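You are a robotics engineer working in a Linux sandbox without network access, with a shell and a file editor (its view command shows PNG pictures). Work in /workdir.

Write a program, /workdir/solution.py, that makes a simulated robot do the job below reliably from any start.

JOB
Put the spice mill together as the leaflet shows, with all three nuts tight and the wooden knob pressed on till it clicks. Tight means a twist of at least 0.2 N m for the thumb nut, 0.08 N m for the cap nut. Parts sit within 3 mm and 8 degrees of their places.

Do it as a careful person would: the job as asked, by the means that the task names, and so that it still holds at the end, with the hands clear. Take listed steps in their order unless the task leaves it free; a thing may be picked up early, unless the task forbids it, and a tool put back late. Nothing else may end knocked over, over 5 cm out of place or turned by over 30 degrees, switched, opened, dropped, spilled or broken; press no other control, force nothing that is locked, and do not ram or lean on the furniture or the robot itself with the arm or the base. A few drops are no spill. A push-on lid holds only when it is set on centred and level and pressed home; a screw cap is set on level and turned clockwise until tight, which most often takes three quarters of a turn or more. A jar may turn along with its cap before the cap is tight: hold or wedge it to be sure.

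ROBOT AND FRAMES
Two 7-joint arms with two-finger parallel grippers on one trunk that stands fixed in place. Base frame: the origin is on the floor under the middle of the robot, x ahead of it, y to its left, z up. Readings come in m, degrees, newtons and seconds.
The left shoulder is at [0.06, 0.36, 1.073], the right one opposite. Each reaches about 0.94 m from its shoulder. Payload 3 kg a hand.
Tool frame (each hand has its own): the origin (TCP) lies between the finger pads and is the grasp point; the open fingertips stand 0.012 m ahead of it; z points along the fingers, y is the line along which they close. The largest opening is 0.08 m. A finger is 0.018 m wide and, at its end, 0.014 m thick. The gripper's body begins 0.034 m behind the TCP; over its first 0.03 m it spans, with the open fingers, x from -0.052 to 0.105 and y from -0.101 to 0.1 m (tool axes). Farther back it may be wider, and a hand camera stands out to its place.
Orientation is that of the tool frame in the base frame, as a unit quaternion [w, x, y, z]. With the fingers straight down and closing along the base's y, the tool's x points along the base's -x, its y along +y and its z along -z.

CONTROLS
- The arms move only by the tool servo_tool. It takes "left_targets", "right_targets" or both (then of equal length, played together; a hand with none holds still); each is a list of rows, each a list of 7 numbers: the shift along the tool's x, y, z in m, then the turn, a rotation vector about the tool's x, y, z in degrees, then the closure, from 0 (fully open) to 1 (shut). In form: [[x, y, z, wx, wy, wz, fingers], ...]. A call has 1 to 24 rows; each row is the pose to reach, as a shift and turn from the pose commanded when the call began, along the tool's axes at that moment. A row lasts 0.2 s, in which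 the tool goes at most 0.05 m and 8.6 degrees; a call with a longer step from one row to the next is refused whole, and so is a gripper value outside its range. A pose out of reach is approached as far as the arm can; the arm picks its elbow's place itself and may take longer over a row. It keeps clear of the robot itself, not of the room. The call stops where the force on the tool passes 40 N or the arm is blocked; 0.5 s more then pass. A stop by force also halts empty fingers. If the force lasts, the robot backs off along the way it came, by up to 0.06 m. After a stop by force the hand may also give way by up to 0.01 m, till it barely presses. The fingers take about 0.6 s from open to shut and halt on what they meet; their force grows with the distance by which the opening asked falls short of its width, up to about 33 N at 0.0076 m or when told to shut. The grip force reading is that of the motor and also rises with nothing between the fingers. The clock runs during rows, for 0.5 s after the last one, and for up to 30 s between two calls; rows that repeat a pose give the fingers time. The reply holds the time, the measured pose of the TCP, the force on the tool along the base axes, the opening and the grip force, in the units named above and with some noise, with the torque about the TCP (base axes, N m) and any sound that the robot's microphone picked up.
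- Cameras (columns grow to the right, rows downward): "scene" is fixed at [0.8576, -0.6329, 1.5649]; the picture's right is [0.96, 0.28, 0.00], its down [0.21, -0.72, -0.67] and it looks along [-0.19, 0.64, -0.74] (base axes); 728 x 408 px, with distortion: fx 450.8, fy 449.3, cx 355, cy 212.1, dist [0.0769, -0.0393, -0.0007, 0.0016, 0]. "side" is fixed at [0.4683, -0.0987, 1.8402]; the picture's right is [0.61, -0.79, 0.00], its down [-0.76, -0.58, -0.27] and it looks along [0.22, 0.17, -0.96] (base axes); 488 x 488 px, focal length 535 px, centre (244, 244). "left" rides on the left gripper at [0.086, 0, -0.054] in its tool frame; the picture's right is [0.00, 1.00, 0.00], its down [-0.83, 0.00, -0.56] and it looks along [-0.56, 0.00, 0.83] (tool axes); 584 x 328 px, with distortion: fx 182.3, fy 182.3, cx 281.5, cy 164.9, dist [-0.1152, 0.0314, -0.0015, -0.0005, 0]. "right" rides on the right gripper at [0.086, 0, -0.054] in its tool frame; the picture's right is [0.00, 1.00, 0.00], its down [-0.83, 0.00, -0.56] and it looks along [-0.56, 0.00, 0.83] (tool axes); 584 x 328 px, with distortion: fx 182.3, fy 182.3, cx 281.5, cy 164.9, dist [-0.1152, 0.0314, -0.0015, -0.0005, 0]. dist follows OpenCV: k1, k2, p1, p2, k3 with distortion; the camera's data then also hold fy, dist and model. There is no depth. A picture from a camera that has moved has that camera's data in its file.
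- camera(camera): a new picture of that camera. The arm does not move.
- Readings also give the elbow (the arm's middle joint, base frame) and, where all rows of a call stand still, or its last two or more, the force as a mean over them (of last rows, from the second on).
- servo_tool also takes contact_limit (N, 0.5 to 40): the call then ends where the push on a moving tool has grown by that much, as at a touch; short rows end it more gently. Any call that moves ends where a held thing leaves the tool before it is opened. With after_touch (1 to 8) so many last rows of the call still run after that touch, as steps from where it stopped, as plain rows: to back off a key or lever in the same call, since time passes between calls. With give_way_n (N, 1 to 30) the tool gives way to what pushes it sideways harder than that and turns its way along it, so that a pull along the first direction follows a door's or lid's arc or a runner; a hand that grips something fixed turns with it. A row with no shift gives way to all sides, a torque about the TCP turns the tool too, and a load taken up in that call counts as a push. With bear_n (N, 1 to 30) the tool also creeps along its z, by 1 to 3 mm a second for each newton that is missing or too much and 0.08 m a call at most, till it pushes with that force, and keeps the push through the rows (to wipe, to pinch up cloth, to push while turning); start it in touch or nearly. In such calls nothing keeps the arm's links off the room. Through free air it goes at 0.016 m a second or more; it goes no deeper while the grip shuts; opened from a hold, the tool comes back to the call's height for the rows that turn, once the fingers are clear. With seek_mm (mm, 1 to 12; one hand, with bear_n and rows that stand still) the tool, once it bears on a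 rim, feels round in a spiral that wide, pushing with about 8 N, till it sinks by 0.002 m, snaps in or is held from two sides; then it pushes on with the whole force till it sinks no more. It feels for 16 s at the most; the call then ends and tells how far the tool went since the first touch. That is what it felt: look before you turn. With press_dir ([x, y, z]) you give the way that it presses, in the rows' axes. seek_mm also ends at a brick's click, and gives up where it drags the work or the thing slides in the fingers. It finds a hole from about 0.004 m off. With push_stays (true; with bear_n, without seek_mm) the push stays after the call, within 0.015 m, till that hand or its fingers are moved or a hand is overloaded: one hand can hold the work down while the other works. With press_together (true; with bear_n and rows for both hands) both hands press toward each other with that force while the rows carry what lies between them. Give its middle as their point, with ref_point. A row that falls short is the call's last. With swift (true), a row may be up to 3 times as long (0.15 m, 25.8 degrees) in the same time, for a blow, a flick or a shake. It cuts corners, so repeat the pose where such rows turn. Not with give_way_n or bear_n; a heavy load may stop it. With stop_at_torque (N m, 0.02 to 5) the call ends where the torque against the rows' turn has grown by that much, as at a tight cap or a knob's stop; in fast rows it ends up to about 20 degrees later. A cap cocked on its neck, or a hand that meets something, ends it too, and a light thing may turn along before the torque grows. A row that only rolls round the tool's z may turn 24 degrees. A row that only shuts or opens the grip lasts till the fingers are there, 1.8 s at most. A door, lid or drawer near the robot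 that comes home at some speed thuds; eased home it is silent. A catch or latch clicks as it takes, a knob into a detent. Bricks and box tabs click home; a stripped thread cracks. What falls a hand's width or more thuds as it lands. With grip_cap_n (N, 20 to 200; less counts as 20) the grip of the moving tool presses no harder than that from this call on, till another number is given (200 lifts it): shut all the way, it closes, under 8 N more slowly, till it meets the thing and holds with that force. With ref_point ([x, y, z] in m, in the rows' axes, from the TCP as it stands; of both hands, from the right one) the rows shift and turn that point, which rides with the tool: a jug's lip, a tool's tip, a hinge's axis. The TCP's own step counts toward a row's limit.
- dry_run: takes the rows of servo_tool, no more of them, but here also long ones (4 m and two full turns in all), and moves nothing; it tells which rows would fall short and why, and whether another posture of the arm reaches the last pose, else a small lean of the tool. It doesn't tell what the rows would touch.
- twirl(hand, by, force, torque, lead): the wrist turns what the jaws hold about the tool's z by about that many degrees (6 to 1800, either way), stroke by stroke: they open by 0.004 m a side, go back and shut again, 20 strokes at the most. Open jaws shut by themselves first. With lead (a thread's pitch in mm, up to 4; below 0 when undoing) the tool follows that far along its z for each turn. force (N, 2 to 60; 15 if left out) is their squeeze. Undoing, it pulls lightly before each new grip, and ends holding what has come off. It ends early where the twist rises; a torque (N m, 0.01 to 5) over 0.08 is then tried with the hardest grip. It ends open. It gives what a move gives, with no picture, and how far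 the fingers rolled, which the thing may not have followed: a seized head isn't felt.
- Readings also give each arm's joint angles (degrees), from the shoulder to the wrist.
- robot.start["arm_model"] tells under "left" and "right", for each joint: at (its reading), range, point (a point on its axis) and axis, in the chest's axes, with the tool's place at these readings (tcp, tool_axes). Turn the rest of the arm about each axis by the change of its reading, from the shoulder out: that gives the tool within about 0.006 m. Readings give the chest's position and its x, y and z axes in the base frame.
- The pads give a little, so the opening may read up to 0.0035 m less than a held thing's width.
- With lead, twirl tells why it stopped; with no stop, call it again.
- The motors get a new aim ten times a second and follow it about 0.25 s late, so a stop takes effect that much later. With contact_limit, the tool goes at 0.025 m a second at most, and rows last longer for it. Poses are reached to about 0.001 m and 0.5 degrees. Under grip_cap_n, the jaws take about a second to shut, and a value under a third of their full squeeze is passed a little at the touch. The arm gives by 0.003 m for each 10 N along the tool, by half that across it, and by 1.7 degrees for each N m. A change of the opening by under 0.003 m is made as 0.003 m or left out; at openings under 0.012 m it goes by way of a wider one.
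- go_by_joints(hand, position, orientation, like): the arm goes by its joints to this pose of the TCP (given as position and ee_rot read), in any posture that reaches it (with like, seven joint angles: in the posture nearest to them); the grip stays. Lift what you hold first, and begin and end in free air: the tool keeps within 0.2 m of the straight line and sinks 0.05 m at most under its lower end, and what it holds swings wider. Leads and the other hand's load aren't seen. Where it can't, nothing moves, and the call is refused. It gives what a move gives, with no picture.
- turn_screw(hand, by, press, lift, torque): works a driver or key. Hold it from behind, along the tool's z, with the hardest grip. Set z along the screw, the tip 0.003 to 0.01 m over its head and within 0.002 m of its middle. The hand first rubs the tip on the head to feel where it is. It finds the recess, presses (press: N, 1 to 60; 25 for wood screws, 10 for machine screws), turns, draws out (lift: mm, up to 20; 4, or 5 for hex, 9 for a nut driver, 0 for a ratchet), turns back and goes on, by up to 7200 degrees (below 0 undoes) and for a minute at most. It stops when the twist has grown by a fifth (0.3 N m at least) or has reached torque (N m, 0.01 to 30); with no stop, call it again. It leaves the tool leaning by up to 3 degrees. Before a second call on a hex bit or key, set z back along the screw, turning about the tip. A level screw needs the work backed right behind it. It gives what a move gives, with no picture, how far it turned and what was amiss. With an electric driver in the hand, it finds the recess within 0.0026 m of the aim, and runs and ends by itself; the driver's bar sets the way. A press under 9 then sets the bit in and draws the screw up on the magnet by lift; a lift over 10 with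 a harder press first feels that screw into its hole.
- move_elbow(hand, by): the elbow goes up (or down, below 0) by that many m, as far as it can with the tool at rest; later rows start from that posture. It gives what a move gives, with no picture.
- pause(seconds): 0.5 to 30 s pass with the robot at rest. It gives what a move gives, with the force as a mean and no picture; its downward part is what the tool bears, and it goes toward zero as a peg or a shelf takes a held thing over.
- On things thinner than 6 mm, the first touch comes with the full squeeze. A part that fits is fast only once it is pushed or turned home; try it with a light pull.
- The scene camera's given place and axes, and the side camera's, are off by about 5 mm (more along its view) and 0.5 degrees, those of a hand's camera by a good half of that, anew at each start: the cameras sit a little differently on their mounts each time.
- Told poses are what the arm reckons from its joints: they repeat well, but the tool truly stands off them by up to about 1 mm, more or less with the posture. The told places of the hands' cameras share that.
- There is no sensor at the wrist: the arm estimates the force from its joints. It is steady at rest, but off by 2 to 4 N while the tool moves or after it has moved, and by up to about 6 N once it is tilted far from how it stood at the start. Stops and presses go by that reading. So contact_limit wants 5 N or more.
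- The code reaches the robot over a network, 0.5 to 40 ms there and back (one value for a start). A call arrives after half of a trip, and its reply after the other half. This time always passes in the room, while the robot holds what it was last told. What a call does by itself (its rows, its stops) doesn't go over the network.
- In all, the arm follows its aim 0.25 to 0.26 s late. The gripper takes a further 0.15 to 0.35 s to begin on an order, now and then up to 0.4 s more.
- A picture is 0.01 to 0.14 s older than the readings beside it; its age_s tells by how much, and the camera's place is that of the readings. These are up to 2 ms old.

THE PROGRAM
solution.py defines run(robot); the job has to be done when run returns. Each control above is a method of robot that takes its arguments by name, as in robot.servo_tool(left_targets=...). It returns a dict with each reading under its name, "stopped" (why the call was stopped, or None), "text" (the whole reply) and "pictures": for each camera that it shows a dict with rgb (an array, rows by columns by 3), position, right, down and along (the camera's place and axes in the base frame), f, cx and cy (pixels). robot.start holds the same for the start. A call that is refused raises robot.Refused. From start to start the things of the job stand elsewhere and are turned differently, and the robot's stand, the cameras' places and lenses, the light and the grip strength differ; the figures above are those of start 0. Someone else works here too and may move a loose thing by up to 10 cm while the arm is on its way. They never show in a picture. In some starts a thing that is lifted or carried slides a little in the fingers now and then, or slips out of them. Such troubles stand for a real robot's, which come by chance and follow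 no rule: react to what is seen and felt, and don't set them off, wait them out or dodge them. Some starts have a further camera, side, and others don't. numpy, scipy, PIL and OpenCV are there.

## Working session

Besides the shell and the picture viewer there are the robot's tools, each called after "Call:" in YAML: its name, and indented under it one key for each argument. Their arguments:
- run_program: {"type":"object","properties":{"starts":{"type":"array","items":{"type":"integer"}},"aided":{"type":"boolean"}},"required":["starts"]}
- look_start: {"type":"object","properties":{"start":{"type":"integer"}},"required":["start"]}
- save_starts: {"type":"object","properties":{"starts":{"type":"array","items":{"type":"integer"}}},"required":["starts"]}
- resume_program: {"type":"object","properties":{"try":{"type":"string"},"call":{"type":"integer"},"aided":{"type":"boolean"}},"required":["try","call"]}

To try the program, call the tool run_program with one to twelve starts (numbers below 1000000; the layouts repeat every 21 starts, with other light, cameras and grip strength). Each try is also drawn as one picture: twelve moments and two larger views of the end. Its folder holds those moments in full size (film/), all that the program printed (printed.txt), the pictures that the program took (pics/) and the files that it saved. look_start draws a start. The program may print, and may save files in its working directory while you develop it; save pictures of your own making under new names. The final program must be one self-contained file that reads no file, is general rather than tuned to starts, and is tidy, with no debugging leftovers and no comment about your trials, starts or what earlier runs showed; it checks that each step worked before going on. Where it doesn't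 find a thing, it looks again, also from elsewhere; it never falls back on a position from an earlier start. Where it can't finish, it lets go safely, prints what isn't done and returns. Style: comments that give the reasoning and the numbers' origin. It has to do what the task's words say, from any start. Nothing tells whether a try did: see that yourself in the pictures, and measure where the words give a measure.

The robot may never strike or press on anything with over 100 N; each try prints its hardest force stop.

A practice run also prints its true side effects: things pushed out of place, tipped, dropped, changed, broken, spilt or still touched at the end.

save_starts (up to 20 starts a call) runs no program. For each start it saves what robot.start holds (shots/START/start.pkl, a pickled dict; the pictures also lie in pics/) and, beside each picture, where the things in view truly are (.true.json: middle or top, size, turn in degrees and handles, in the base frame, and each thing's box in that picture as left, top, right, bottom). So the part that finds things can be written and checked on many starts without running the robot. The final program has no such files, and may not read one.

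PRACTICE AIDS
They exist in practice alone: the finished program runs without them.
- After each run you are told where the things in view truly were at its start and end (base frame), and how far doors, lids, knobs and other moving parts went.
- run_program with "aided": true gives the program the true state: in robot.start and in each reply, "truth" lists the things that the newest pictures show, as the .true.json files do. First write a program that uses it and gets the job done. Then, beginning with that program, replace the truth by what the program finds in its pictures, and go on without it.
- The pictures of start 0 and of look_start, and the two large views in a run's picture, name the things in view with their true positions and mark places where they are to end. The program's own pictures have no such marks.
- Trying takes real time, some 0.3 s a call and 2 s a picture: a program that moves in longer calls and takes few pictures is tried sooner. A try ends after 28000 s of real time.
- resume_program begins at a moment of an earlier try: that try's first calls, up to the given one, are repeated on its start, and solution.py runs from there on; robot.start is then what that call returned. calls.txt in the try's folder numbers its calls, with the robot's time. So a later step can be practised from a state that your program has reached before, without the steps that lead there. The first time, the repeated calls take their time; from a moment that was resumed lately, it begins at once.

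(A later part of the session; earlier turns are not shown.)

Call:
run_program:
  starts: [1042,1043,1044,1045,1046,1047,1048,1049,1050,1051,1052]

```text
start 1042: the program ran to its end; ended at 748 s after 633 calls; force stops 0; side effects: none; picture: runs/056_start1042/film.png
truly, at the start (base frame, m): mill case middle [0.792, 0.06, 0.82], turned -117.0 degrees; spice drawer middle [0.623, 0.253, 0.761], turned -78.0 degrees; mill shaft middle [0.834, 0.25, 0.813], turned -109.0 degrees; cone burr middle [0.815, 0.323, 0.752], turned -103.0 degrees; ring burr middle [0.669, 0.393, 0.75], turned -118.0 degrees; brass hopper middle [0.777, 0.404, 0.761], turned -88.0 degrees; iron bridge middle [0.855, -0.119, 0.745], turned -75.0 degrees; bronze bush middle [0.749, -0.092, 0.75], turned -60.0 degrees; spacer ring middle [0.795, -0.157, 0.746], turned -93.0 degrees; crank arm middle [0.631, 0.009, 0.753], turned -100.0 degrees; thumb nut middle [0.762, -0.226, 0.748], turned -96.0 degrees; thumb nut middle [0.687, -0.315, 0.748], turned -75.0 degrees; cap nut middle [0.83, -0.295, 0.751], turned -127.0 degrees; wooden knob middle [0.675, -0.23, 0.757], turned -111.0 degrees; shaft holder middle [0.834, 0.25, 0.753], turned -109.0 degrees
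truly, at the end (base frame, m): mill case middle [0.784, 0.059, 0.82], turned -118.0 degrees; spice drawer middle [0.764, 0.07, 0.775], turned -118.0 degrees; mill shaft middle [0.784, 0.059, 0.866], turned -126.0 degrees; cone burr middle [0.784, 0.059, 0.836], turned -69.0 degrees; ring burr middle [0.784, 0.059, 0.834], turned 2.0 degrees; brass hopper middle [0.785, 0.059, 0.858], turned -127.0 degrees; iron bridge middle [0.871, -0.062, 0.745], turned -73.0 degrees; bronze bush middle [0.749, -0.092, 0.75], turned -60.0 degrees; spacer ring middle [0.675, -0.141, 0.746], turned -102.0 degrees; crank arm middle [0.631, 0.009, 0.753], turned -100.0 degrees; thumb nut middle [0.762, -0.226, 0.748], turned -96.0 degrees; thumb nut middle [0.687, -0.315, 0.748], turned -75.0 degrees; cap nut middle [0.83, -0.295, 0.751], turned -127.0 degrees; wooden knob middle [0.675, -0.23, 0.757], turned -111.0 degrees; star knob middle [0.67, 0.695, 0.751], turned -90.0 degrees; shaft holder middle [0.834, 0.25, 0.753], turned -109.0 degrees
setback: the bridge is not where it was
setback: no hand can get at the bridge
setback: no hand can get at the bridge
setback: no hand can get at the bridge
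setback: no hand can get at the bridge
setback: no hand can get at the bridge
setback: no hand can get at the bridge
setback: no hand can get at the bridge
not done: mount the bridge; mount the bush; mount the thumb nut; mount the second thumb nut; tighten the second thumb nut; tighten the thumb nut; mount the spacer; mount the crank; mount the cap nut; tighten the cap nut; set the knob on; press the knob home; turn the crank along the bridge

start 1043: the program ran to its end; ended at 2179 s after 1139 calls; force stops 0; side effects: none; picture: runs/056_start1043/film.png
truly, at the start (base frame, m): mill case middle [0.737, 0.049, 0.82], turned -94.0 degrees; spice drawer middle [0.649, 0.275, 0.761], turned -75.0 degrees; mill shaft middle [0.784, 0.215, 0.813], turned -117.0 degrees; cone burr middle [0.771, 0.29, 0.752], turned -62.0 degrees; ring burr middle [0.699, 0.356, 0.75], turned -88.0 degrees; brass hopper middle [0.901, 0.356, 0.761], turned -54.0 degrees; iron bridge middle [0.844, -0.168, 0.745], turned -91.0 degrees; bronze bush middle [0.649, -0.062, 0.75], turned -101.0 degrees; spacer ring middle [0.781, -0.177, 0.746], turned -73.0 degrees; crank arm middle [0.671, -0.155, 0.753], turned -86.0 degrees; thumb nut middle [0.798, -0.233, 0.748], turned -93.0 degrees; thumb nut middle [0.811, -0.324, 0.748], turned -107.0 degrees; cap nut middle [0.932, -0.226, 0.751], turned -60.0 degrees; wooden knob middle [0.741, -0.301, 0.757], turned -78.0 degrees; shaft holder middle [0.784, 0.215, 0.753], turned -117.0 degrees; mill leaflet middle [1.007, 0.032, 0.873], turned -88.0 degrees
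truly, at the end (base frame, m): mill case middle [0.737, 0.049, 0.82], turned -94.0 degrees; spice drawer middle [0.713, 0.051, 0.775], turned -94.0 degrees; mill shaft middle [0.737, 0.049, 0.866], turned -154.0 degrees; cone burr middle [0.737, 0.049, 0.836], turned -154.0 degrees; ring burr middle [0.737, 0.049, 0.834], turned -153.0 degrees; brass hopper middle [0.737, 0.05, 0.858], turned -89.0 degrees; iron bridge middle [0.736, 0.048, 0.885], turned -94.0 degrees; bronze bush middle [0.736, 0.049, 0.89], turned -79.0 degrees; spacer ring middle [0.737, 0.05, 0.906], turned -58.0 degrees; crank arm middle [0.733, 0.008, 0.924], turned -94.0 degrees; thumb nut middle [0.733, -0.001, 0.897], turned -93.0 degrees; thumb nut middle [0.74, 0.099, 0.897], turned -96.0 degrees; cap nut middle [0.737, 0.05, 0.933], turned -83.0 degrees; wooden knob middle [0.73, -0.035, 0.937], turned -64.0 degrees; star knob middle [0.67, 0.695, 0.751], turned -90.0 degrees; shaft holder middle [0.784, 0.215, 0.753], turned -117.0 degrees
setback: the cone is not where it was
setback: the left arm was held up on its way, or lost its load
setback: the right arm was held up on its way, or lost its load
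setback: the left arm was held up on its way, or lost its load
setback: the right arm was held up on its way, or lost its load
the spice mill is put together

start 1044: the program ran to its end; ended at 1548 s after 697 calls; force stops 0; side effects: none; picture: runs/056_start1044/film.png
truly, at the start (base frame, m): mill case middle [0.779, 0.08, 0.82], turned -55.0 degrees; spice drawer middle [0.62, 0.243, 0.761], turned -86.0 degrees; mill shaft middle [0.841, 0.246, 0.813], turned -104.0 degrees; cone burr middle [0.751, 0.344, 0.752], turned -90.0 degrees; ring burr middle [0.682, 0.351, 0.75], turned -86.0 degrees; brass hopper middle [0.924, 0.368, 0.761], turned -78.0 degrees; iron bridge middle [0.817, -0.114, 0.745], turned -96.0 degrees; bronze bush middle [0.763, -0.107, 0.75], turned -67.0 degrees; spacer ring middle [0.682, -0.069, 0.746], turned -56.0 degrees; crank arm middle [0.585, -0.013, 0.753], turned -86.0 degrees; thumb nut middle [0.751, -0.245, 0.748], turned -104.0 degrees; thumb nut middle [0.751, -0.331, 0.748], turned -93.0 degrees; cap nut middle [0.802, -0.219, 0.751], turned -55.0 degrees; wooden knob middle [0.601, -0.118, 0.757], turned -97.0 degrees; shaft holder middle [0.841, 0.246, 0.753], turned -104.0 degrees
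truly, at the end (base frame, m): mill case middle [0.756, 0.088, 0.82], turned -56.0 degrees; spice drawer middle [0.736, 0.075, 0.775], turned -56.0 degrees; mill shaft middle [0.756, 0.088, 0.866], turned -57.0 degrees; cone burr middle [0.756, 0.088, 0.836], turned 123.0 degrees; ring burr middle [0.756, 0.088, 0.834], turned -116.0 degrees; brass hopper middle [0.757, 0.088, 0.858], turned -84.0 degrees; iron bridge middle [0.756, 0.088, 0.885], turned -56.0 degrees; bronze bush middle [0.756, 0.089, 0.89], turned -36.0 degrees; spacer ring middle [0.756, 0.089, 0.906], turned -36.0 degrees; crank arm middle [0.78, 0.054, 0.924], turned -56.0 degrees; thumb nut middle [0.784, 0.046, 0.897], turned -68.0 degrees; thumb nut middle [0.728, 0.129, 0.897], turned -72.0 degrees; cap nut middle [0.757, 0.089, 0.933], turned 39.0 degrees; wooden knob middle [0.804, 0.018, 0.937], turned -72.0 degrees; star knob middle [0.67, 0.695, 0.751], turned -90.0 degrees; shaft holder middle [0.841, 0.247, 0.753], turned -104.0 degrees
the spice mill is put together

start 1045: the program ran to its end; ended at 2310 s after 1265 calls; force stops 1, the hardest at 40 N; side effects: none; picture: runs/056_start1045/film.png
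truly, at the start (base frame, m): mill case middle [0.79, 0.061, 0.82], turned -60.0 degrees; spice drawer middle [0.703, 0.255, 0.761], turned -120.0 degrees; mill shaft middle [0.849, 0.224, 0.813], turned -89.0 degrees; cone burr middle [0.759, 0.364, 0.752], turned -101.0 degrees; ring burr middle [0.682, 0.372, 0.75], turned -124.0 degrees; brass hopper middle [0.86, 0.39, 0.761], turned -82.0 degrees; iron bridge middle [0.848, -0.149, 0.745], turned -83.0 degrees; bronze bush middle [0.679, -0.092, 0.75], turned -62.0 degrees; spacer ring middle [0.714, -0.151, 0.746], turned -99.0 degrees; crank arm middle [0.602, -0.118, 0.753], turned -76.0 degrees; thumb nut middle [0.713, -0.269, 0.748], turned -113.0 degrees; thumb nut middle [0.781, -0.218, 0.748], turned -71.0 degrees; cap nut middle [0.896, -0.272, 0.751], turned -60.0 degrees; wooden knob middle [0.659, -0.159, 0.757], turned -102.0 degrees; shaft holder middle [0.849, 0.224, 0.753], turned -89.0 degrees
truly, at the end (base frame, m): mill case middle [0.752, 0.072, 0.82], turned -61.0 degrees; spice drawer middle [0.731, 0.062, 0.775], turned -61.0 degrees; mill shaft middle [0.752, 0.072, 0.866], turned -63.0 degrees; cone burr middle [0.752, 0.072, 0.836], turned -121.0 degrees; ring burr middle [0.751, 0.072, 0.834], turned 177.0 degrees; brass hopper middle [0.751, 0.071, 0.858], turned -2.0 degrees; iron bridge middle [0.752, 0.072, 0.885], turned 119.0 degrees; bronze bush middle [0.752, 0.072, 0.89], turned 16.0 degrees; spacer ring middle [0.752, 0.072, 0.906], turned -82.0 degrees; crank arm middle [0.771, 0.035, 0.924], turned -63.0 degrees; thumb nut middle [0.728, 0.116, 0.897], turned -92.0 degrees; thumb nut middle [0.776, 0.028, 0.897], turned -12.0 degrees; cap nut middle [0.752,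 0.072, 0.933], turned 23.0 degrees; wooden knob middle [0.791, -0.004, 0.937], turned -74.0 degrees; star knob middle [0.67, 0.695, 0.751], turned -90.0 degrees
setback: the left arm fell short
setback: the drawer does not go into its slot
setback: the cone is not where it was
setback: the left arm was held up on its way, or lost its load
setback: the bush was held up or lost
setback: the thumb nut was held up or lost
the spice mill is put together

start 1046: the program ran to its end; ended at 1519 s after 682 calls; force stops 0; side effects: none; picture: runs/056_start1046/film.png
truly, at the start (base frame, m): mill case middle [0.792, 0.078, 0.82], turned -104.0 degrees; spice drawer middle [0.641, 0.258, 0.761], turned -80.0 degrees; mill shaft middle [0.829, 0.225, 0.813], turned -86.0 degrees; cone burr middle [0.787, 0.316, 0.752], turned -101.0 degrees; ring burr middle [0.753, 0.401, 0.75], turned -71.0 degrees; brass hopper middle [0.895, 0.376, 0.761], turned -109.0 degrees; iron bridge middle [0.84, -0.125, 0.745], turned -92.0 degrees; bronze bush middle [0.747, -0.098, 0.75], turned -76.0 degrees; spacer ring middle [0.725, -0.169, 0.746], turned -82.0 degrees; crank arm middle [0.623, -0.084, 0.753], turned -61.0 degrees; thumb nut middle [0.807, -0.237, 0.748], turned -79.0 degrees; thumb nut middle [0.748, -0.224, 0.748], turned -68.0 degrees; cap nut middle [0.753, -0.302, 0.751], turned -110.0 degrees; wooden knob middle [0.596, -0.185, 0.757], turned -55.0 degrees; shaft holder middle [0.829, 0.225, 0.753], turned -86.0 degrees
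truly, at the end (base frame, m): mill case middle [0.791, 0.078, 0.82], turned -104.0 degrees; spice drawer middle [0.769, 0.084, 0.775], turned -104.0 degrees; mill shaft middle [0.792, 0.078, 0.866], turned -104.0 degrees; cone burr middle [0.791, 0.078, 0.836], turned -107.0 degrees; ring burr middle [0.791, 0.078, 0.834], turned -164.0 degrees; brass hopper middle [0.792, 0.078, 0.858], turned -132.0 degrees; iron bridge middle [0.792, 0.078, 0.885], turned -104.0 degrees; bronze bush middle [0.792, 0.077, 0.89], turned -60.0 degrees; spacer ring middle [0.792, 0.077, 0.906], turned -39.0 degrees; crank arm middle [0.781, 0.037, 0.924], turned -104.0 degrees; thumb nut middle [0.804, 0.126, 0.897], turned -26.0 degrees; thumb nut middle [0.779, 0.029, 0.897], turned -67.0 degrees; cap nut middle [0.792, 0.078, 0.933], turned -39.0 degrees; wooden knob middle [0.77, -0.006, 0.937], turned -48.0 degrees; star knob middle [0.67, 0.695, 0.751], turned -90.0 degrees; shaft holder middle [0.828, 0.225, 0.753], turned -86.0 degrees
the spice mill is put together

start 1047: the program ran to its end; ended at 1613 s after 753 calls; force stops 0; side effects: none; picture: runs/056_start1047/film.png
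truly, at the start (base frame, m): mill case middle [0.796, 0.084, 0.82], turned -96.0 degrees; spice drawer middle [0.642, 0.16, 0.761], turned -117.0 degrees; mill shaft middle [0.815, 0.225, 0.813], turned -124.0 degrees; cone burr middle [0.799, 0.363, 0.752], turned -84.0 degrees; ring burr middle [0.723, 0.395, 0.75], turned -65.0 degrees; brass hopper middle [0.929, 0.363, 0.761], turned -74.0 degrees; iron bridge middle [0.851, -0.103, 0.745], turned -91.0 degrees; bronze bush middle [0.654, 0.055, 0.75], turned -124.0 degrees; spacer ring middle [0.769, -0.085, 0.746], turned -54.0 degrees; crank arm middle [0.601, -0.086, 0.753], turned -85.0 degrees; thumb nut middle [0.716, -0.273, 0.748], turned -69.0 degrees; thumb nut middle [0.7, -0.329, 0.748], turned -86.0 degrees; cap nut middle [0.778, -0.215, 0.751], turned -91.0 degrees; wooden knob middle [0.612, -0.209, 0.757], turned -127.0 degrees; shaft holder middle [0.815, 0.225, 0.753], turned -124.0 degrees
truly, at the end (base frame, m): mill case middle [0.786, 0.086, 0.82], turned -98.0 degrees; spice drawer middle [0.763, 0.089, 0.775], turned -98.0 degrees; mill shaft middle [0.787, 0.087, 0.866], turned -158.0 degrees; cone burr middle [0.786, 0.086, 0.836], turned -157.0 degrees; ring burr middle [0.786, 0.087, 0.834], turned -158.0 degrees; brass hopper middle [0.786, 0.086, 0.858], turned -100.0 degrees; iron bridge middle [0.786, 0.086, 0.885], turned -98.0 degrees; bronze bush middle [0.787, 0.086, 0.89], turned -113.0 degrees; spacer ring middle [0.787, 0.087, 0.906], turned -34.0 degrees; crank arm middle [0.781, 0.046, 0.924], turned -98.0 degrees; thumb nut middle [0.78, 0.037, 0.897], turned -61.0 degrees; thumb nut middle [0.793, 0.136, 0.897], turned -33.0 degrees; cap nut middle [0.787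, 0.087, 0.933], turned -109.0 degrees; wooden knob middle [0.775, 0.002, 0.937], turned -114.0 degrees; star knob middle [0.67, 0.695, 0.751], turned -90.0 degrees; shaft holder middle [0.815, 0.225, 0.753], turned -124.0 degrees
the spice mill is put together

start 1048: the program ran to its end; ended at 1786 s after 889 calls; force stops 0; side effects: none; picture: runs/056_start1048/film.png
truly, at the start (base frame, m): mill case middle [0.793, 0.077, 0.82], turned -60.0 degrees; spice drawer middle [0.705, 0.232, 0.761], turned -89.0 degrees; mill shaft middle [0.83, 0.222, 0.813], turned -88.0 degrees; cone burr middle [0.793, 0.285, 0.752], turned -82.0 degrees; ring burr middle [0.691, 0.317, 0.75], turned -123.0 degrees; brass hopper middle [0.939, 0.329, 0.761], turned -64.0 degrees; iron bridge middle [0.83, -0.116, 0.745], turned -97.0 degrees; bronze bush middle [0.732, -0.053, 0.75], turned -96.0 degrees; spacer ring middle [0.762, -0.181, 0.746], turned -89.0 degrees; crank arm middle [0.643, -0.096, 0.753], turned -84.0 degrees; thumb nut middle [0.713, -0.108, 0.748], turned -84.0 degrees; thumb nut middle [0.765, -0.266, 0.748], turned -62.0 degrees; cap nut middle [0.78, -0.317, 0.751], turned -113.0 degrees; wooden knob middle [0.591, -0.236, 0.757], turned -66.0 degrees
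truly, at the end (base frame, m): mill case middle [0.757, 0.088, 0.82], turned -60.0 degrees; spice drawer middle [0.737, 0.077, 0.775], turned -60.0 degrees; mill shaft middle [0.758, 0.089, 0.866], turned -121.0 degrees; cone burr middle [0.757, 0.089, 0.836], turned -1.0 degrees; ring burr middle [0.758, 0.089, 0.834], turned -119.0 degrees; brass hopper middle [0.758, 0.088, 0.858], turned -53.0 degrees; iron bridge middle [0.758, 0.089, 0.885], turned -60.0 degrees; bronze bush middle [0.758, 0.088, 0.89], turned -74.0 degrees; spacer ring middle [0.758, 0.088, 0.906], turned -74.0 degrees; crank arm middle [0.778, 0.052, 0.924], turned -61.0 degrees; thumb nut middle [0.733, 0.132, 0.897], turned -64.0 degrees; thumb nut middle [0.782, 0.045, 0.897], turned -5.0 degrees; cap nut middle [0.758, 0.089, 0.933], turned -83.0 degrees; wooden knob middle [0.799, 0.014, 0.937], turned -81.0 degrees; star knob middle [0.67, 0.695, 0.751], turned -90.0 degrees
setback: the left arm fell short
setback: the right arm was held up on its way, or lost its load
the spice mill is put together

start 1049: the program ran to its end; ended at 1792 s after 916 calls; force stops 0; side effects: none; picture: runs/056_start1049/film.png
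truly, at the start (base frame, m): mill case middle [0.774, 0.083, 0.82], turned -100.0 degrees; spice drawer middle [0.637, 0.235, 0.761], turned -104.0 degrees; mill shaft middle [0.776, 0.254, 0.813], turned -82.0 degrees; cone burr middle [0.85, 0.28, 0.752], turned -76.0 degrees; ring burr middle [0.637, 0.381, 0.75], turned -102.0 degrees; brass hopper middle [0.938, 0.359, 0.761], turned -109.0 degrees; iron bridge middle [0.831, -0.149, 0.745], turned -70.0 degrees; bronze bush middle [0.695, -0.104, 0.75], turned -118.0 degrees; spacer ring middle [0.74, -0.167, 0.746], turned -52.0 degrees; crank arm middle [0.631, -0.001, 0.753], turned -122.0 degrees; thumb nut middle [0.71, -0.229, 0.748], turned -86.0 degrees; thumb nut middle [0.766, -0.282, 0.748], turned -99.0 degrees; cap nut middle [0.906, -0.214, 0.751], turned -59.0 degrees; wooden knob middle [0.631, -0.136, 0.757], turned -79.0 degrees; shaft holder middle [0.776, 0.254, 0.753], turned -82.0 degrees
truly, at the end (base frame, m): mill case middle [0.775, 0.084, 0.82], turned -101.0 degrees; spice drawer middle [0.751, 0.088, 0.775], turned -101.0 degrees; mill shaft middle [0.775, 0.083, 0.866], turned -101.0 degrees; cone burr middle [0.775, 0.083, 0.836], turned -43.0 degrees; ring burr middle [0.774, 0.084, 0.834], turned -161.0 degrees; brass hopper middle [0.774, 0.083, 0.858], turned -128.0 degrees; iron bridge middle [0.775, 0.083, 0.885], turned -100.0 degrees; bronze bush middle [0.775, 0.082, 0.89], turned -88.0 degrees; spacer ring middle [0.775, 0.082, 0.906], turned -19.0 degrees; crank arm middle [0.767, 0.041, 0.924], turned -101.0 degrees; thumb nut middle [0.765, 0.034, 0.897], turned -124.0 degrees; thumb nut middle [0.784, 0.133, 0.897], turned -71.0 degrees; cap nut middle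 [0.776, 0.082, 0.933], turned -36.0 degrees; wooden knob middle [0.759, -0.002, 0.936], turned -69.0 degrees; shaft holder middle [0.776, 0.254, 0.753], turned -82.0 degrees; star knob middle [0.67, 0.695, 0.751], turned -90.0 degrees
setback: the right arm was held up on its way, or lost its load
setback: the second thumb nut is not where it was
setback: the left arm was held up on its way, or lost its load
the spice mill is put together

start 1050: the program ran to its end; ended at 1724 s after 683 calls; force stops 0; side effects: none; picture: runs/056_start1050/film.png
truly, at the start (base frame, m): mill case middle [0.765, 0.087, 0.82], turned -102.0 degrees; spice drawer middle [0.656, 0.23, 0.761], turned -90.0 degrees; mill shaft middle [0.779, 0.236, 0.813], turned -80.0 degrees; cone burr middle [0.688, 0.297, 0.752], turned -55.0 degrees; ring burr middle [0.688, 0.372, 0.75], turned -98.0 degrees; brass hopper middle [0.918, 0.339, 0.761], turned -116.0 degrees; iron bridge middle [0.839, -0.101, 0.745], turned -103.0 degrees; bronze bush middle [0.666, -0.091, 0.75], turned -62.0 degrees; spacer ring middle [0.76, -0.121, 0.746], turned -114.0 degrees; crank arm middle [0.63, -0.004, 0.753], turned -90.0 degrees; thumb nut middle [0.715, -0.176, 0.748], turned -83.0 degrees; thumb nut middle [0.772, -0.304, 0.748], turned -67.0 degrees; cap nut middle [0.745, -0.24, 0.751], turned -75.0 degrees; wooden knob middle [0.597, -0.163, 0.757], turned -93.0 degrees; shaft holder middle [0.779, 0.236, 0.753], turned -80.0 degrees
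truly, at the end (base frame, m): mill case middle [0.764, 0.087, 0.82], turned -102.0 degrees; spice drawer middle [0.741, 0.092, 0.775], turned -103.0 degrees; mill shaft middle [0.764, 0.087, 0.866], turned -104.0 degrees; cone burr middle [0.765, 0.087, 0.836], turned -104.0 degrees; ring burr middle [0.765, 0.087, 0.834], turned -162.0 degrees; brass hopper middle [0.765, 0.087, 0.858], turned -127.0 degrees; iron bridge middle [0.765, 0.087, 0.885], turned -103.0 degrees; bronze bush middle [0.764, 0.087, 0.89], turned -57.0 degrees; spacer ring middle [0.764, 0.086, 0.906], turned -87.0 degrees; crank arm middle [0.755, 0.046, 0.924], turned -103.0 degrees; thumb nut middle [0.754, 0.038, 0.897], turned -91.0 degrees; thumb nut middle [0.775, 0.136, 0.897], turned -22.0 degrees; cap nut middle [0.764, 0.087, 0.933], turned 4.0 degrees; wooden knob middle [0.745, 0.003, 0.937], turned -76.0 degrees; shaft holder middle [0.779, 0.236, 0.753], turned -80.0 degrees; star knob middle [0.67, 0.695, 0.751], turned -90.0 degrees
the spice mill is put together

start 1051: the program ran to its end; ended at 1847 s after 956 calls; force stops 0; side effects: none; picture: runs/056_start1051/film.png
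truly, at the start (base frame, m): mill case middle [0.764, 0.073, 0.82], turned -93.0 degrees; spice drawer middle [0.676, 0.277, 0.761], turned -107.0 degrees; mill shaft middle [0.868, 0.247, 0.813], turned -111.0 degrees; cone burr middle [0.784, 0.292, 0.752], turned -77.0 degrees; ring burr middle [0.694, 0.388, 0.75], turned -95.0 degrees; brass hopper middle [0.914, 0.366, 0.761], turned -108.0 degrees; iron bridge middle [0.817, -0.124, 0.745], turned -89.0 degrees; bronze bush middle [0.714, -0.088, 0.75], turned -99.0 degrees; spacer ring middle [0.764, -0.091, 0.746], turned -94.0 degrees; crank arm middle [0.635, 0.02, 0.753], turned -79.0 degrees; thumb nut middle [0.72, -0.203, 0.748], turned -61.0 degrees; thumb nut middle [0.871, -0.332, 0.748], turned -69.0 degrees; cap nut middle [0.794, -0.272, 0.751], turned -79.0 degrees; wooden knob middle [0.783, -0.222, 0.757], turned -109.0 degrees
truly, at the end (base frame, m): mill case middle [0.764, 0.073, 0.82], turned -93.0 degrees; spice drawer middle [0.74, 0.074, 0.775], turned -93.0 degrees; mill shaft middle [0.764, 0.074, 0.866], turned -93.0 degrees; cone burr middle [0.764, 0.074, 0.836], turned -92.0 degrees; ring burr middle [0.764, 0.074, 0.834], turned -153.0 degrees; brass hopper middle [0.764, 0.073, 0.858], turned -130.0 degrees; iron bridge middle [0.764, 0.074, 0.885], turned -93.0 degrees; bronze bush middle [0.764, 0.075, 0.89], turned 159.0 degrees; spacer ring middle [0.764, 0.075, 0.906], turned -112.0 degrees; crank arm middle [0.762, 0.034, 0.924], turned -93.0 degrees; thumb nut middle [0.766, 0.123, 0.897], turned -70.0 degrees; thumb nut middle [0.761, 0.023, 0.897], turned -65.0 degrees; cap nut middle [0.764, 0.076, 0.933], turned 22.0 degrees; wooden knob middle [0.759,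 -0.01, 0.938], turned -89.0 degrees; star knob middle [0.67, 0.695, 0.751], turned -90.0 degrees
setback: the left arm was held up on its way, or lost its load
setback: the left arm was held up on its way, or lost its load
setback: the cap nut is not where it was
the spice mill is put together

start 1052: the program ran to its end; ended at 1730 s after 898 calls; force stops 0; side effects: none; picture: runs/056_start1052/film.png
truly, at the start (base frame, m): mill case middle [0.784, 0.086, 0.82], turned -116.0 degrees; spice drawer middle [0.65, 0.25, 0.761], turned -97.0 degrees; mill shaft middle [0.797, 0.249, 0.813], turned -100.0 degrees; cone burr middle [0.765, 0.325, 0.752], turned -93.0 degrees; ring burr middle [0.611, 0.336, 0.75], turned -82.0 degrees; brass hopper middle [0.85, 0.395, 0.761], turned -74.0 degrees; iron bridge middle [0.836, -0.162, 0.745], turned -103.0 degrees; bronze bush middle [0.816, -0.058, 0.75], turned -84.0 degrees; spacer ring middle [0.675, -0.166, 0.746], turned -114.0 degrees; crank arm middle [0.604, -0.069, 0.753], turned -61.0 degrees; thumb nut middle [0.711, -0.24, 0.748], turned -96.0 degrees; thumb nut middle [0.738, -0.306, 0.748], turned -114.0 degrees; cap nut middle [0.905, -0.232, 0.751], turned -96.0 degrees; wooden knob middle [0.616, -0.157, 0.757], turned -61.0 degrees; shaft holder middle [0.797, 0.249, 0.753], turned -100.0 degrees
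truly, at the end (base frame, m): mill case middle [0.784, 0.085, 0.82], turned -115.0 degrees; spice drawer middle [0.762, 0.095, 0.775], turned -115.0 degrees; mill shaft middle [0.784, 0.086, 0.866], turned -174.0 degrees; cone burr middle [0.784, 0.086, 0.836], turned -168.0 degrees; ring burr middle [0.784, 0.085, 0.834], turned -176.0 degrees; brass hopper middle [0.784, 0.085, 0.858], turned -100.0 degrees; iron bridge middle [0.785, 0.085, 0.885], turned -116.0 degrees; bronze bush middle [0.784, 0.086, 0.89], turned -99.0 degrees; spacer ring middle [0.784, 0.086, 0.906], turned -71.0 degrees; crank arm middle [0.767, 0.048, 0.924], turned -115.0 degrees; thumb nut middle [0.762, 0.04, 0.897], turned -159.0 degrees; thumb nut middle [0.805, 0.13, 0.897], turned -68.0 degrees; cap nut middle [0.785, 0.086, 0.933], turned -140.0 degrees; wooden knob middle [0.749, 0.009, 0.937], turned -38.0 degrees; shaft holder middle [0.797, 0.249, 0.753], turned -100.0 degrees; star knob middle [0.67, 0.695, 0.751], turned -90.0 degrees
setback: the left arm fell short
setback: the ring was held up or lost
setback: the fingers did not get down to the hopper
the spice mill is put together
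```

```bash
cd /workdir; sed -n 80,140p sim.py; ls runs/056_start1042/pics | grep png | sort -n | tail -22 | tr '\n' ' '; ls runs/056_start1042/film
```

```text
        if what=='mishap':
            L.append(f'!{x[0]}')
            if not isinstance(x[0],Mishap): L.append(traceback.format_exc())
            elif self.setbacks>=2 or self.verbose>1: pickle.dump({n:(P.p,P.R) for n,P in self.robot.W.items()},open(f'tmp/fail_{self.tag}.pkl','wb')); raise KeyboardInterrupt
        if what=='way': L.append(f'(way {x[0].name} {x[1]} {x[2]} c{x[3]:.0f}/{x[4]:.0f})')
        if what=='drag':
            a,p,shift,got=x; W=self.robot.W; P=W[p.name]; ax=P.R[:,2]; got=got*[1,1,0]; L.append(f'(drag {p.name} {a.name} {got[:2].round()})')
            if flat(ax)>0.5:
                along=unit(ax*[1,1,0]); side=np.cross(Z,along)
                if p.period==10 or p.name=='cone': got=along*(got@along)+side*np.clip(got@side/2,-12,12)
                elif p.name in('bridge','crank','drawer') and abs(got@along)>20:
                    W[p.name]=P.turned(side,np.sign(got@along)*90,P(p.shape.middle)).shifted(along*np.sign(got@along)*15); W[p.name]=W[p.name].shifted(Z*(TABLE-W[p.name](p.shape.points)[:,2].min())); self.robot.drop(p.name); return
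            W[p.name]=P.shifted(got)
        if what=='rise' and self.verbose==-1:
            t=f'{x[0].name[:6]} {x[1][0]:.0f},{x[1][1]:.0f}>{x[2](x[0].shape.middle)[0]:.0f},{x[2](x[0].shape.middle)[1]:.0f}^{x[2].p[2]-TABLE:.0f};'
            if t not in L: L.append(t)
        if what=='draw': L.append(f'(draw {flat(x[1]):.0f})')
    def survey(self):
        for n,p in self.parts.items():
            if not p.seated: p.pose=self.noisy(n,0.6,15 if n=='cone' else 1) if n!='leaflet' else self.robot.W[n]; p.astray=False
        self.ground=self.ground or self.find_ground()
    def find_ground(self): return Delaunay(self.cloud(self.parts["leaflet"])[::20, :2])
    def examine(self,part,near): part.pose=self.noisy(part.name); part.astray=False
    def confirm(self,arm,part,reach):
        if part.seated: return
        if flat(self.robot.W[part.name].p-part.pose.p)>max(reach,3)+6: raise Mishap(f'{part.name} moved')
        part.pose=self.noisy(part.name,0.3,0.3)
    def see_case(self,view,reach=3,hiding=()): self.move_case(self.noisy('case',0.2,0.1))
    def see_crank(self,*a): self.turn_crank(Pose.upright(self.parts['crank'].pose.p,self.robot.W['crank'].yaw))
    def sight(self,arm): pass
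    def gauge(self,*a): pass
    def inspect(self,arm,part,expected=False):
        self.overlook(arm,part.seat.p[2]); part.pose=Pose.upright((self.case.pose@self.seat_of(part)).p,part.pose.yaw); part.seated=True; self.robot.W[part.name]=part.pose
    def set_aside(self,part,*a,**k):
        b=part.pose; r=Job.set_aside(self,part,*a,**k); self.robot.log.append(f'({part.name}>{show(part.pose) if r else None})'); return r
    def pick(self,part,plan):
        self.target,self.tw=part.name,plan.width; W=self.robot.W; rng=self.rng
        if part.name in self.shove:
            self.shove.remove(part.name); n='holder' if part.name=='shaft' else part.name
            for _ in range(200):
                P=W[n].shifted(heading(rng.uniform(0,360))*rng.uniform(30,100)).turned(Z,rng.normal(0,3))
                f=foot(n,P)
                if gapto(W,n,P)>10 and f[:,0].min()>560 and -410<f[:,1].min() and f[:,1].max()<540 and max(stretch(a.shoulder,Pose(P.p,pointing(0,35))) for a in self.arms)>0:
                    self.robot.log.append(f'<{n} {show(W[n])} shoved {show(P)}>'); W[n]=P
                    if n=='holder': W['shaft']=P.shifted(Z*7)
                    break
        return Job.pick(self,part,plan)
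Arm.look=lambda s:types.SimpleNamespace(shows=lambda p:np.ones(3))
def one(s,seed,shoves,verbose=0,W=None):
    rng=np.random.default_rng([s,seed]); log=[]; W=W or layout(s,rng); rb=Robot(W,log); job=Sim(rb); rb.job=job; job.rng=rng; job.verbose=verbose; job.tag=f'{s}_{seed}'
    job.shove=list(rng.choice([n for n in PARTS if PARTS[n].holds],shoves,replace=False)); t0=time.time(); ok='FAIL'
    try:
        for st in job.steps():
            if not job.attempt(*st[1:]): break
        else: ok='ok'
    except KeyboardInterrupt: ok=f'FAIL at {st[0]}'
    return f"{s}/{seed} {ok} {time.time()-t0:.0f}s "+' '.join(log)
_p=print
def print(*a,**k): pass
if __name__=='__main__':
    seed,shoves=int(sys.argv[1]),int(sys.argv[2])
600_right.png 603_right.png 606_right.png 609_right.png 615_left.png 618_left.png 621_left.png 624_left.png 628_left.png 631_left.png 640_right.png 643_right.png 646_right.png 649_right.png 652_right.png 655_right.png 661_left.png 664_left.png 668_left.png 671_left.png 674_left.png 677_left.png 00_0s.png
01_30s.png
02_66s.png
03_100s.png
04_127s.png
05_184s.png
06_234s.png
07_325s.png
08_405s.png
09_505s.png
10_695s.png
11_748s.png
```

```bash
cd /workdir && cmp solution.py runs/056_start1052/solution.py && echo same && wc solution.py && ls runs | tail -15 && ls runs/056_start1042 runs/055_start1042 2>/dev/null | head -30
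```

```text
same
  2130  16223 124412 solution.py
055_start1038
055_start1039
055_start1040
055_start1041
056_start1042
056_start1043
056_start1044
056_start1045
056_start1046
056_start1047
056_start1048
056_start1049
056_start1050
056_start1051
056_start1052
runs/056_start1042:
calls.txt
film
film.png
pics
printed.txt
solution.py
```

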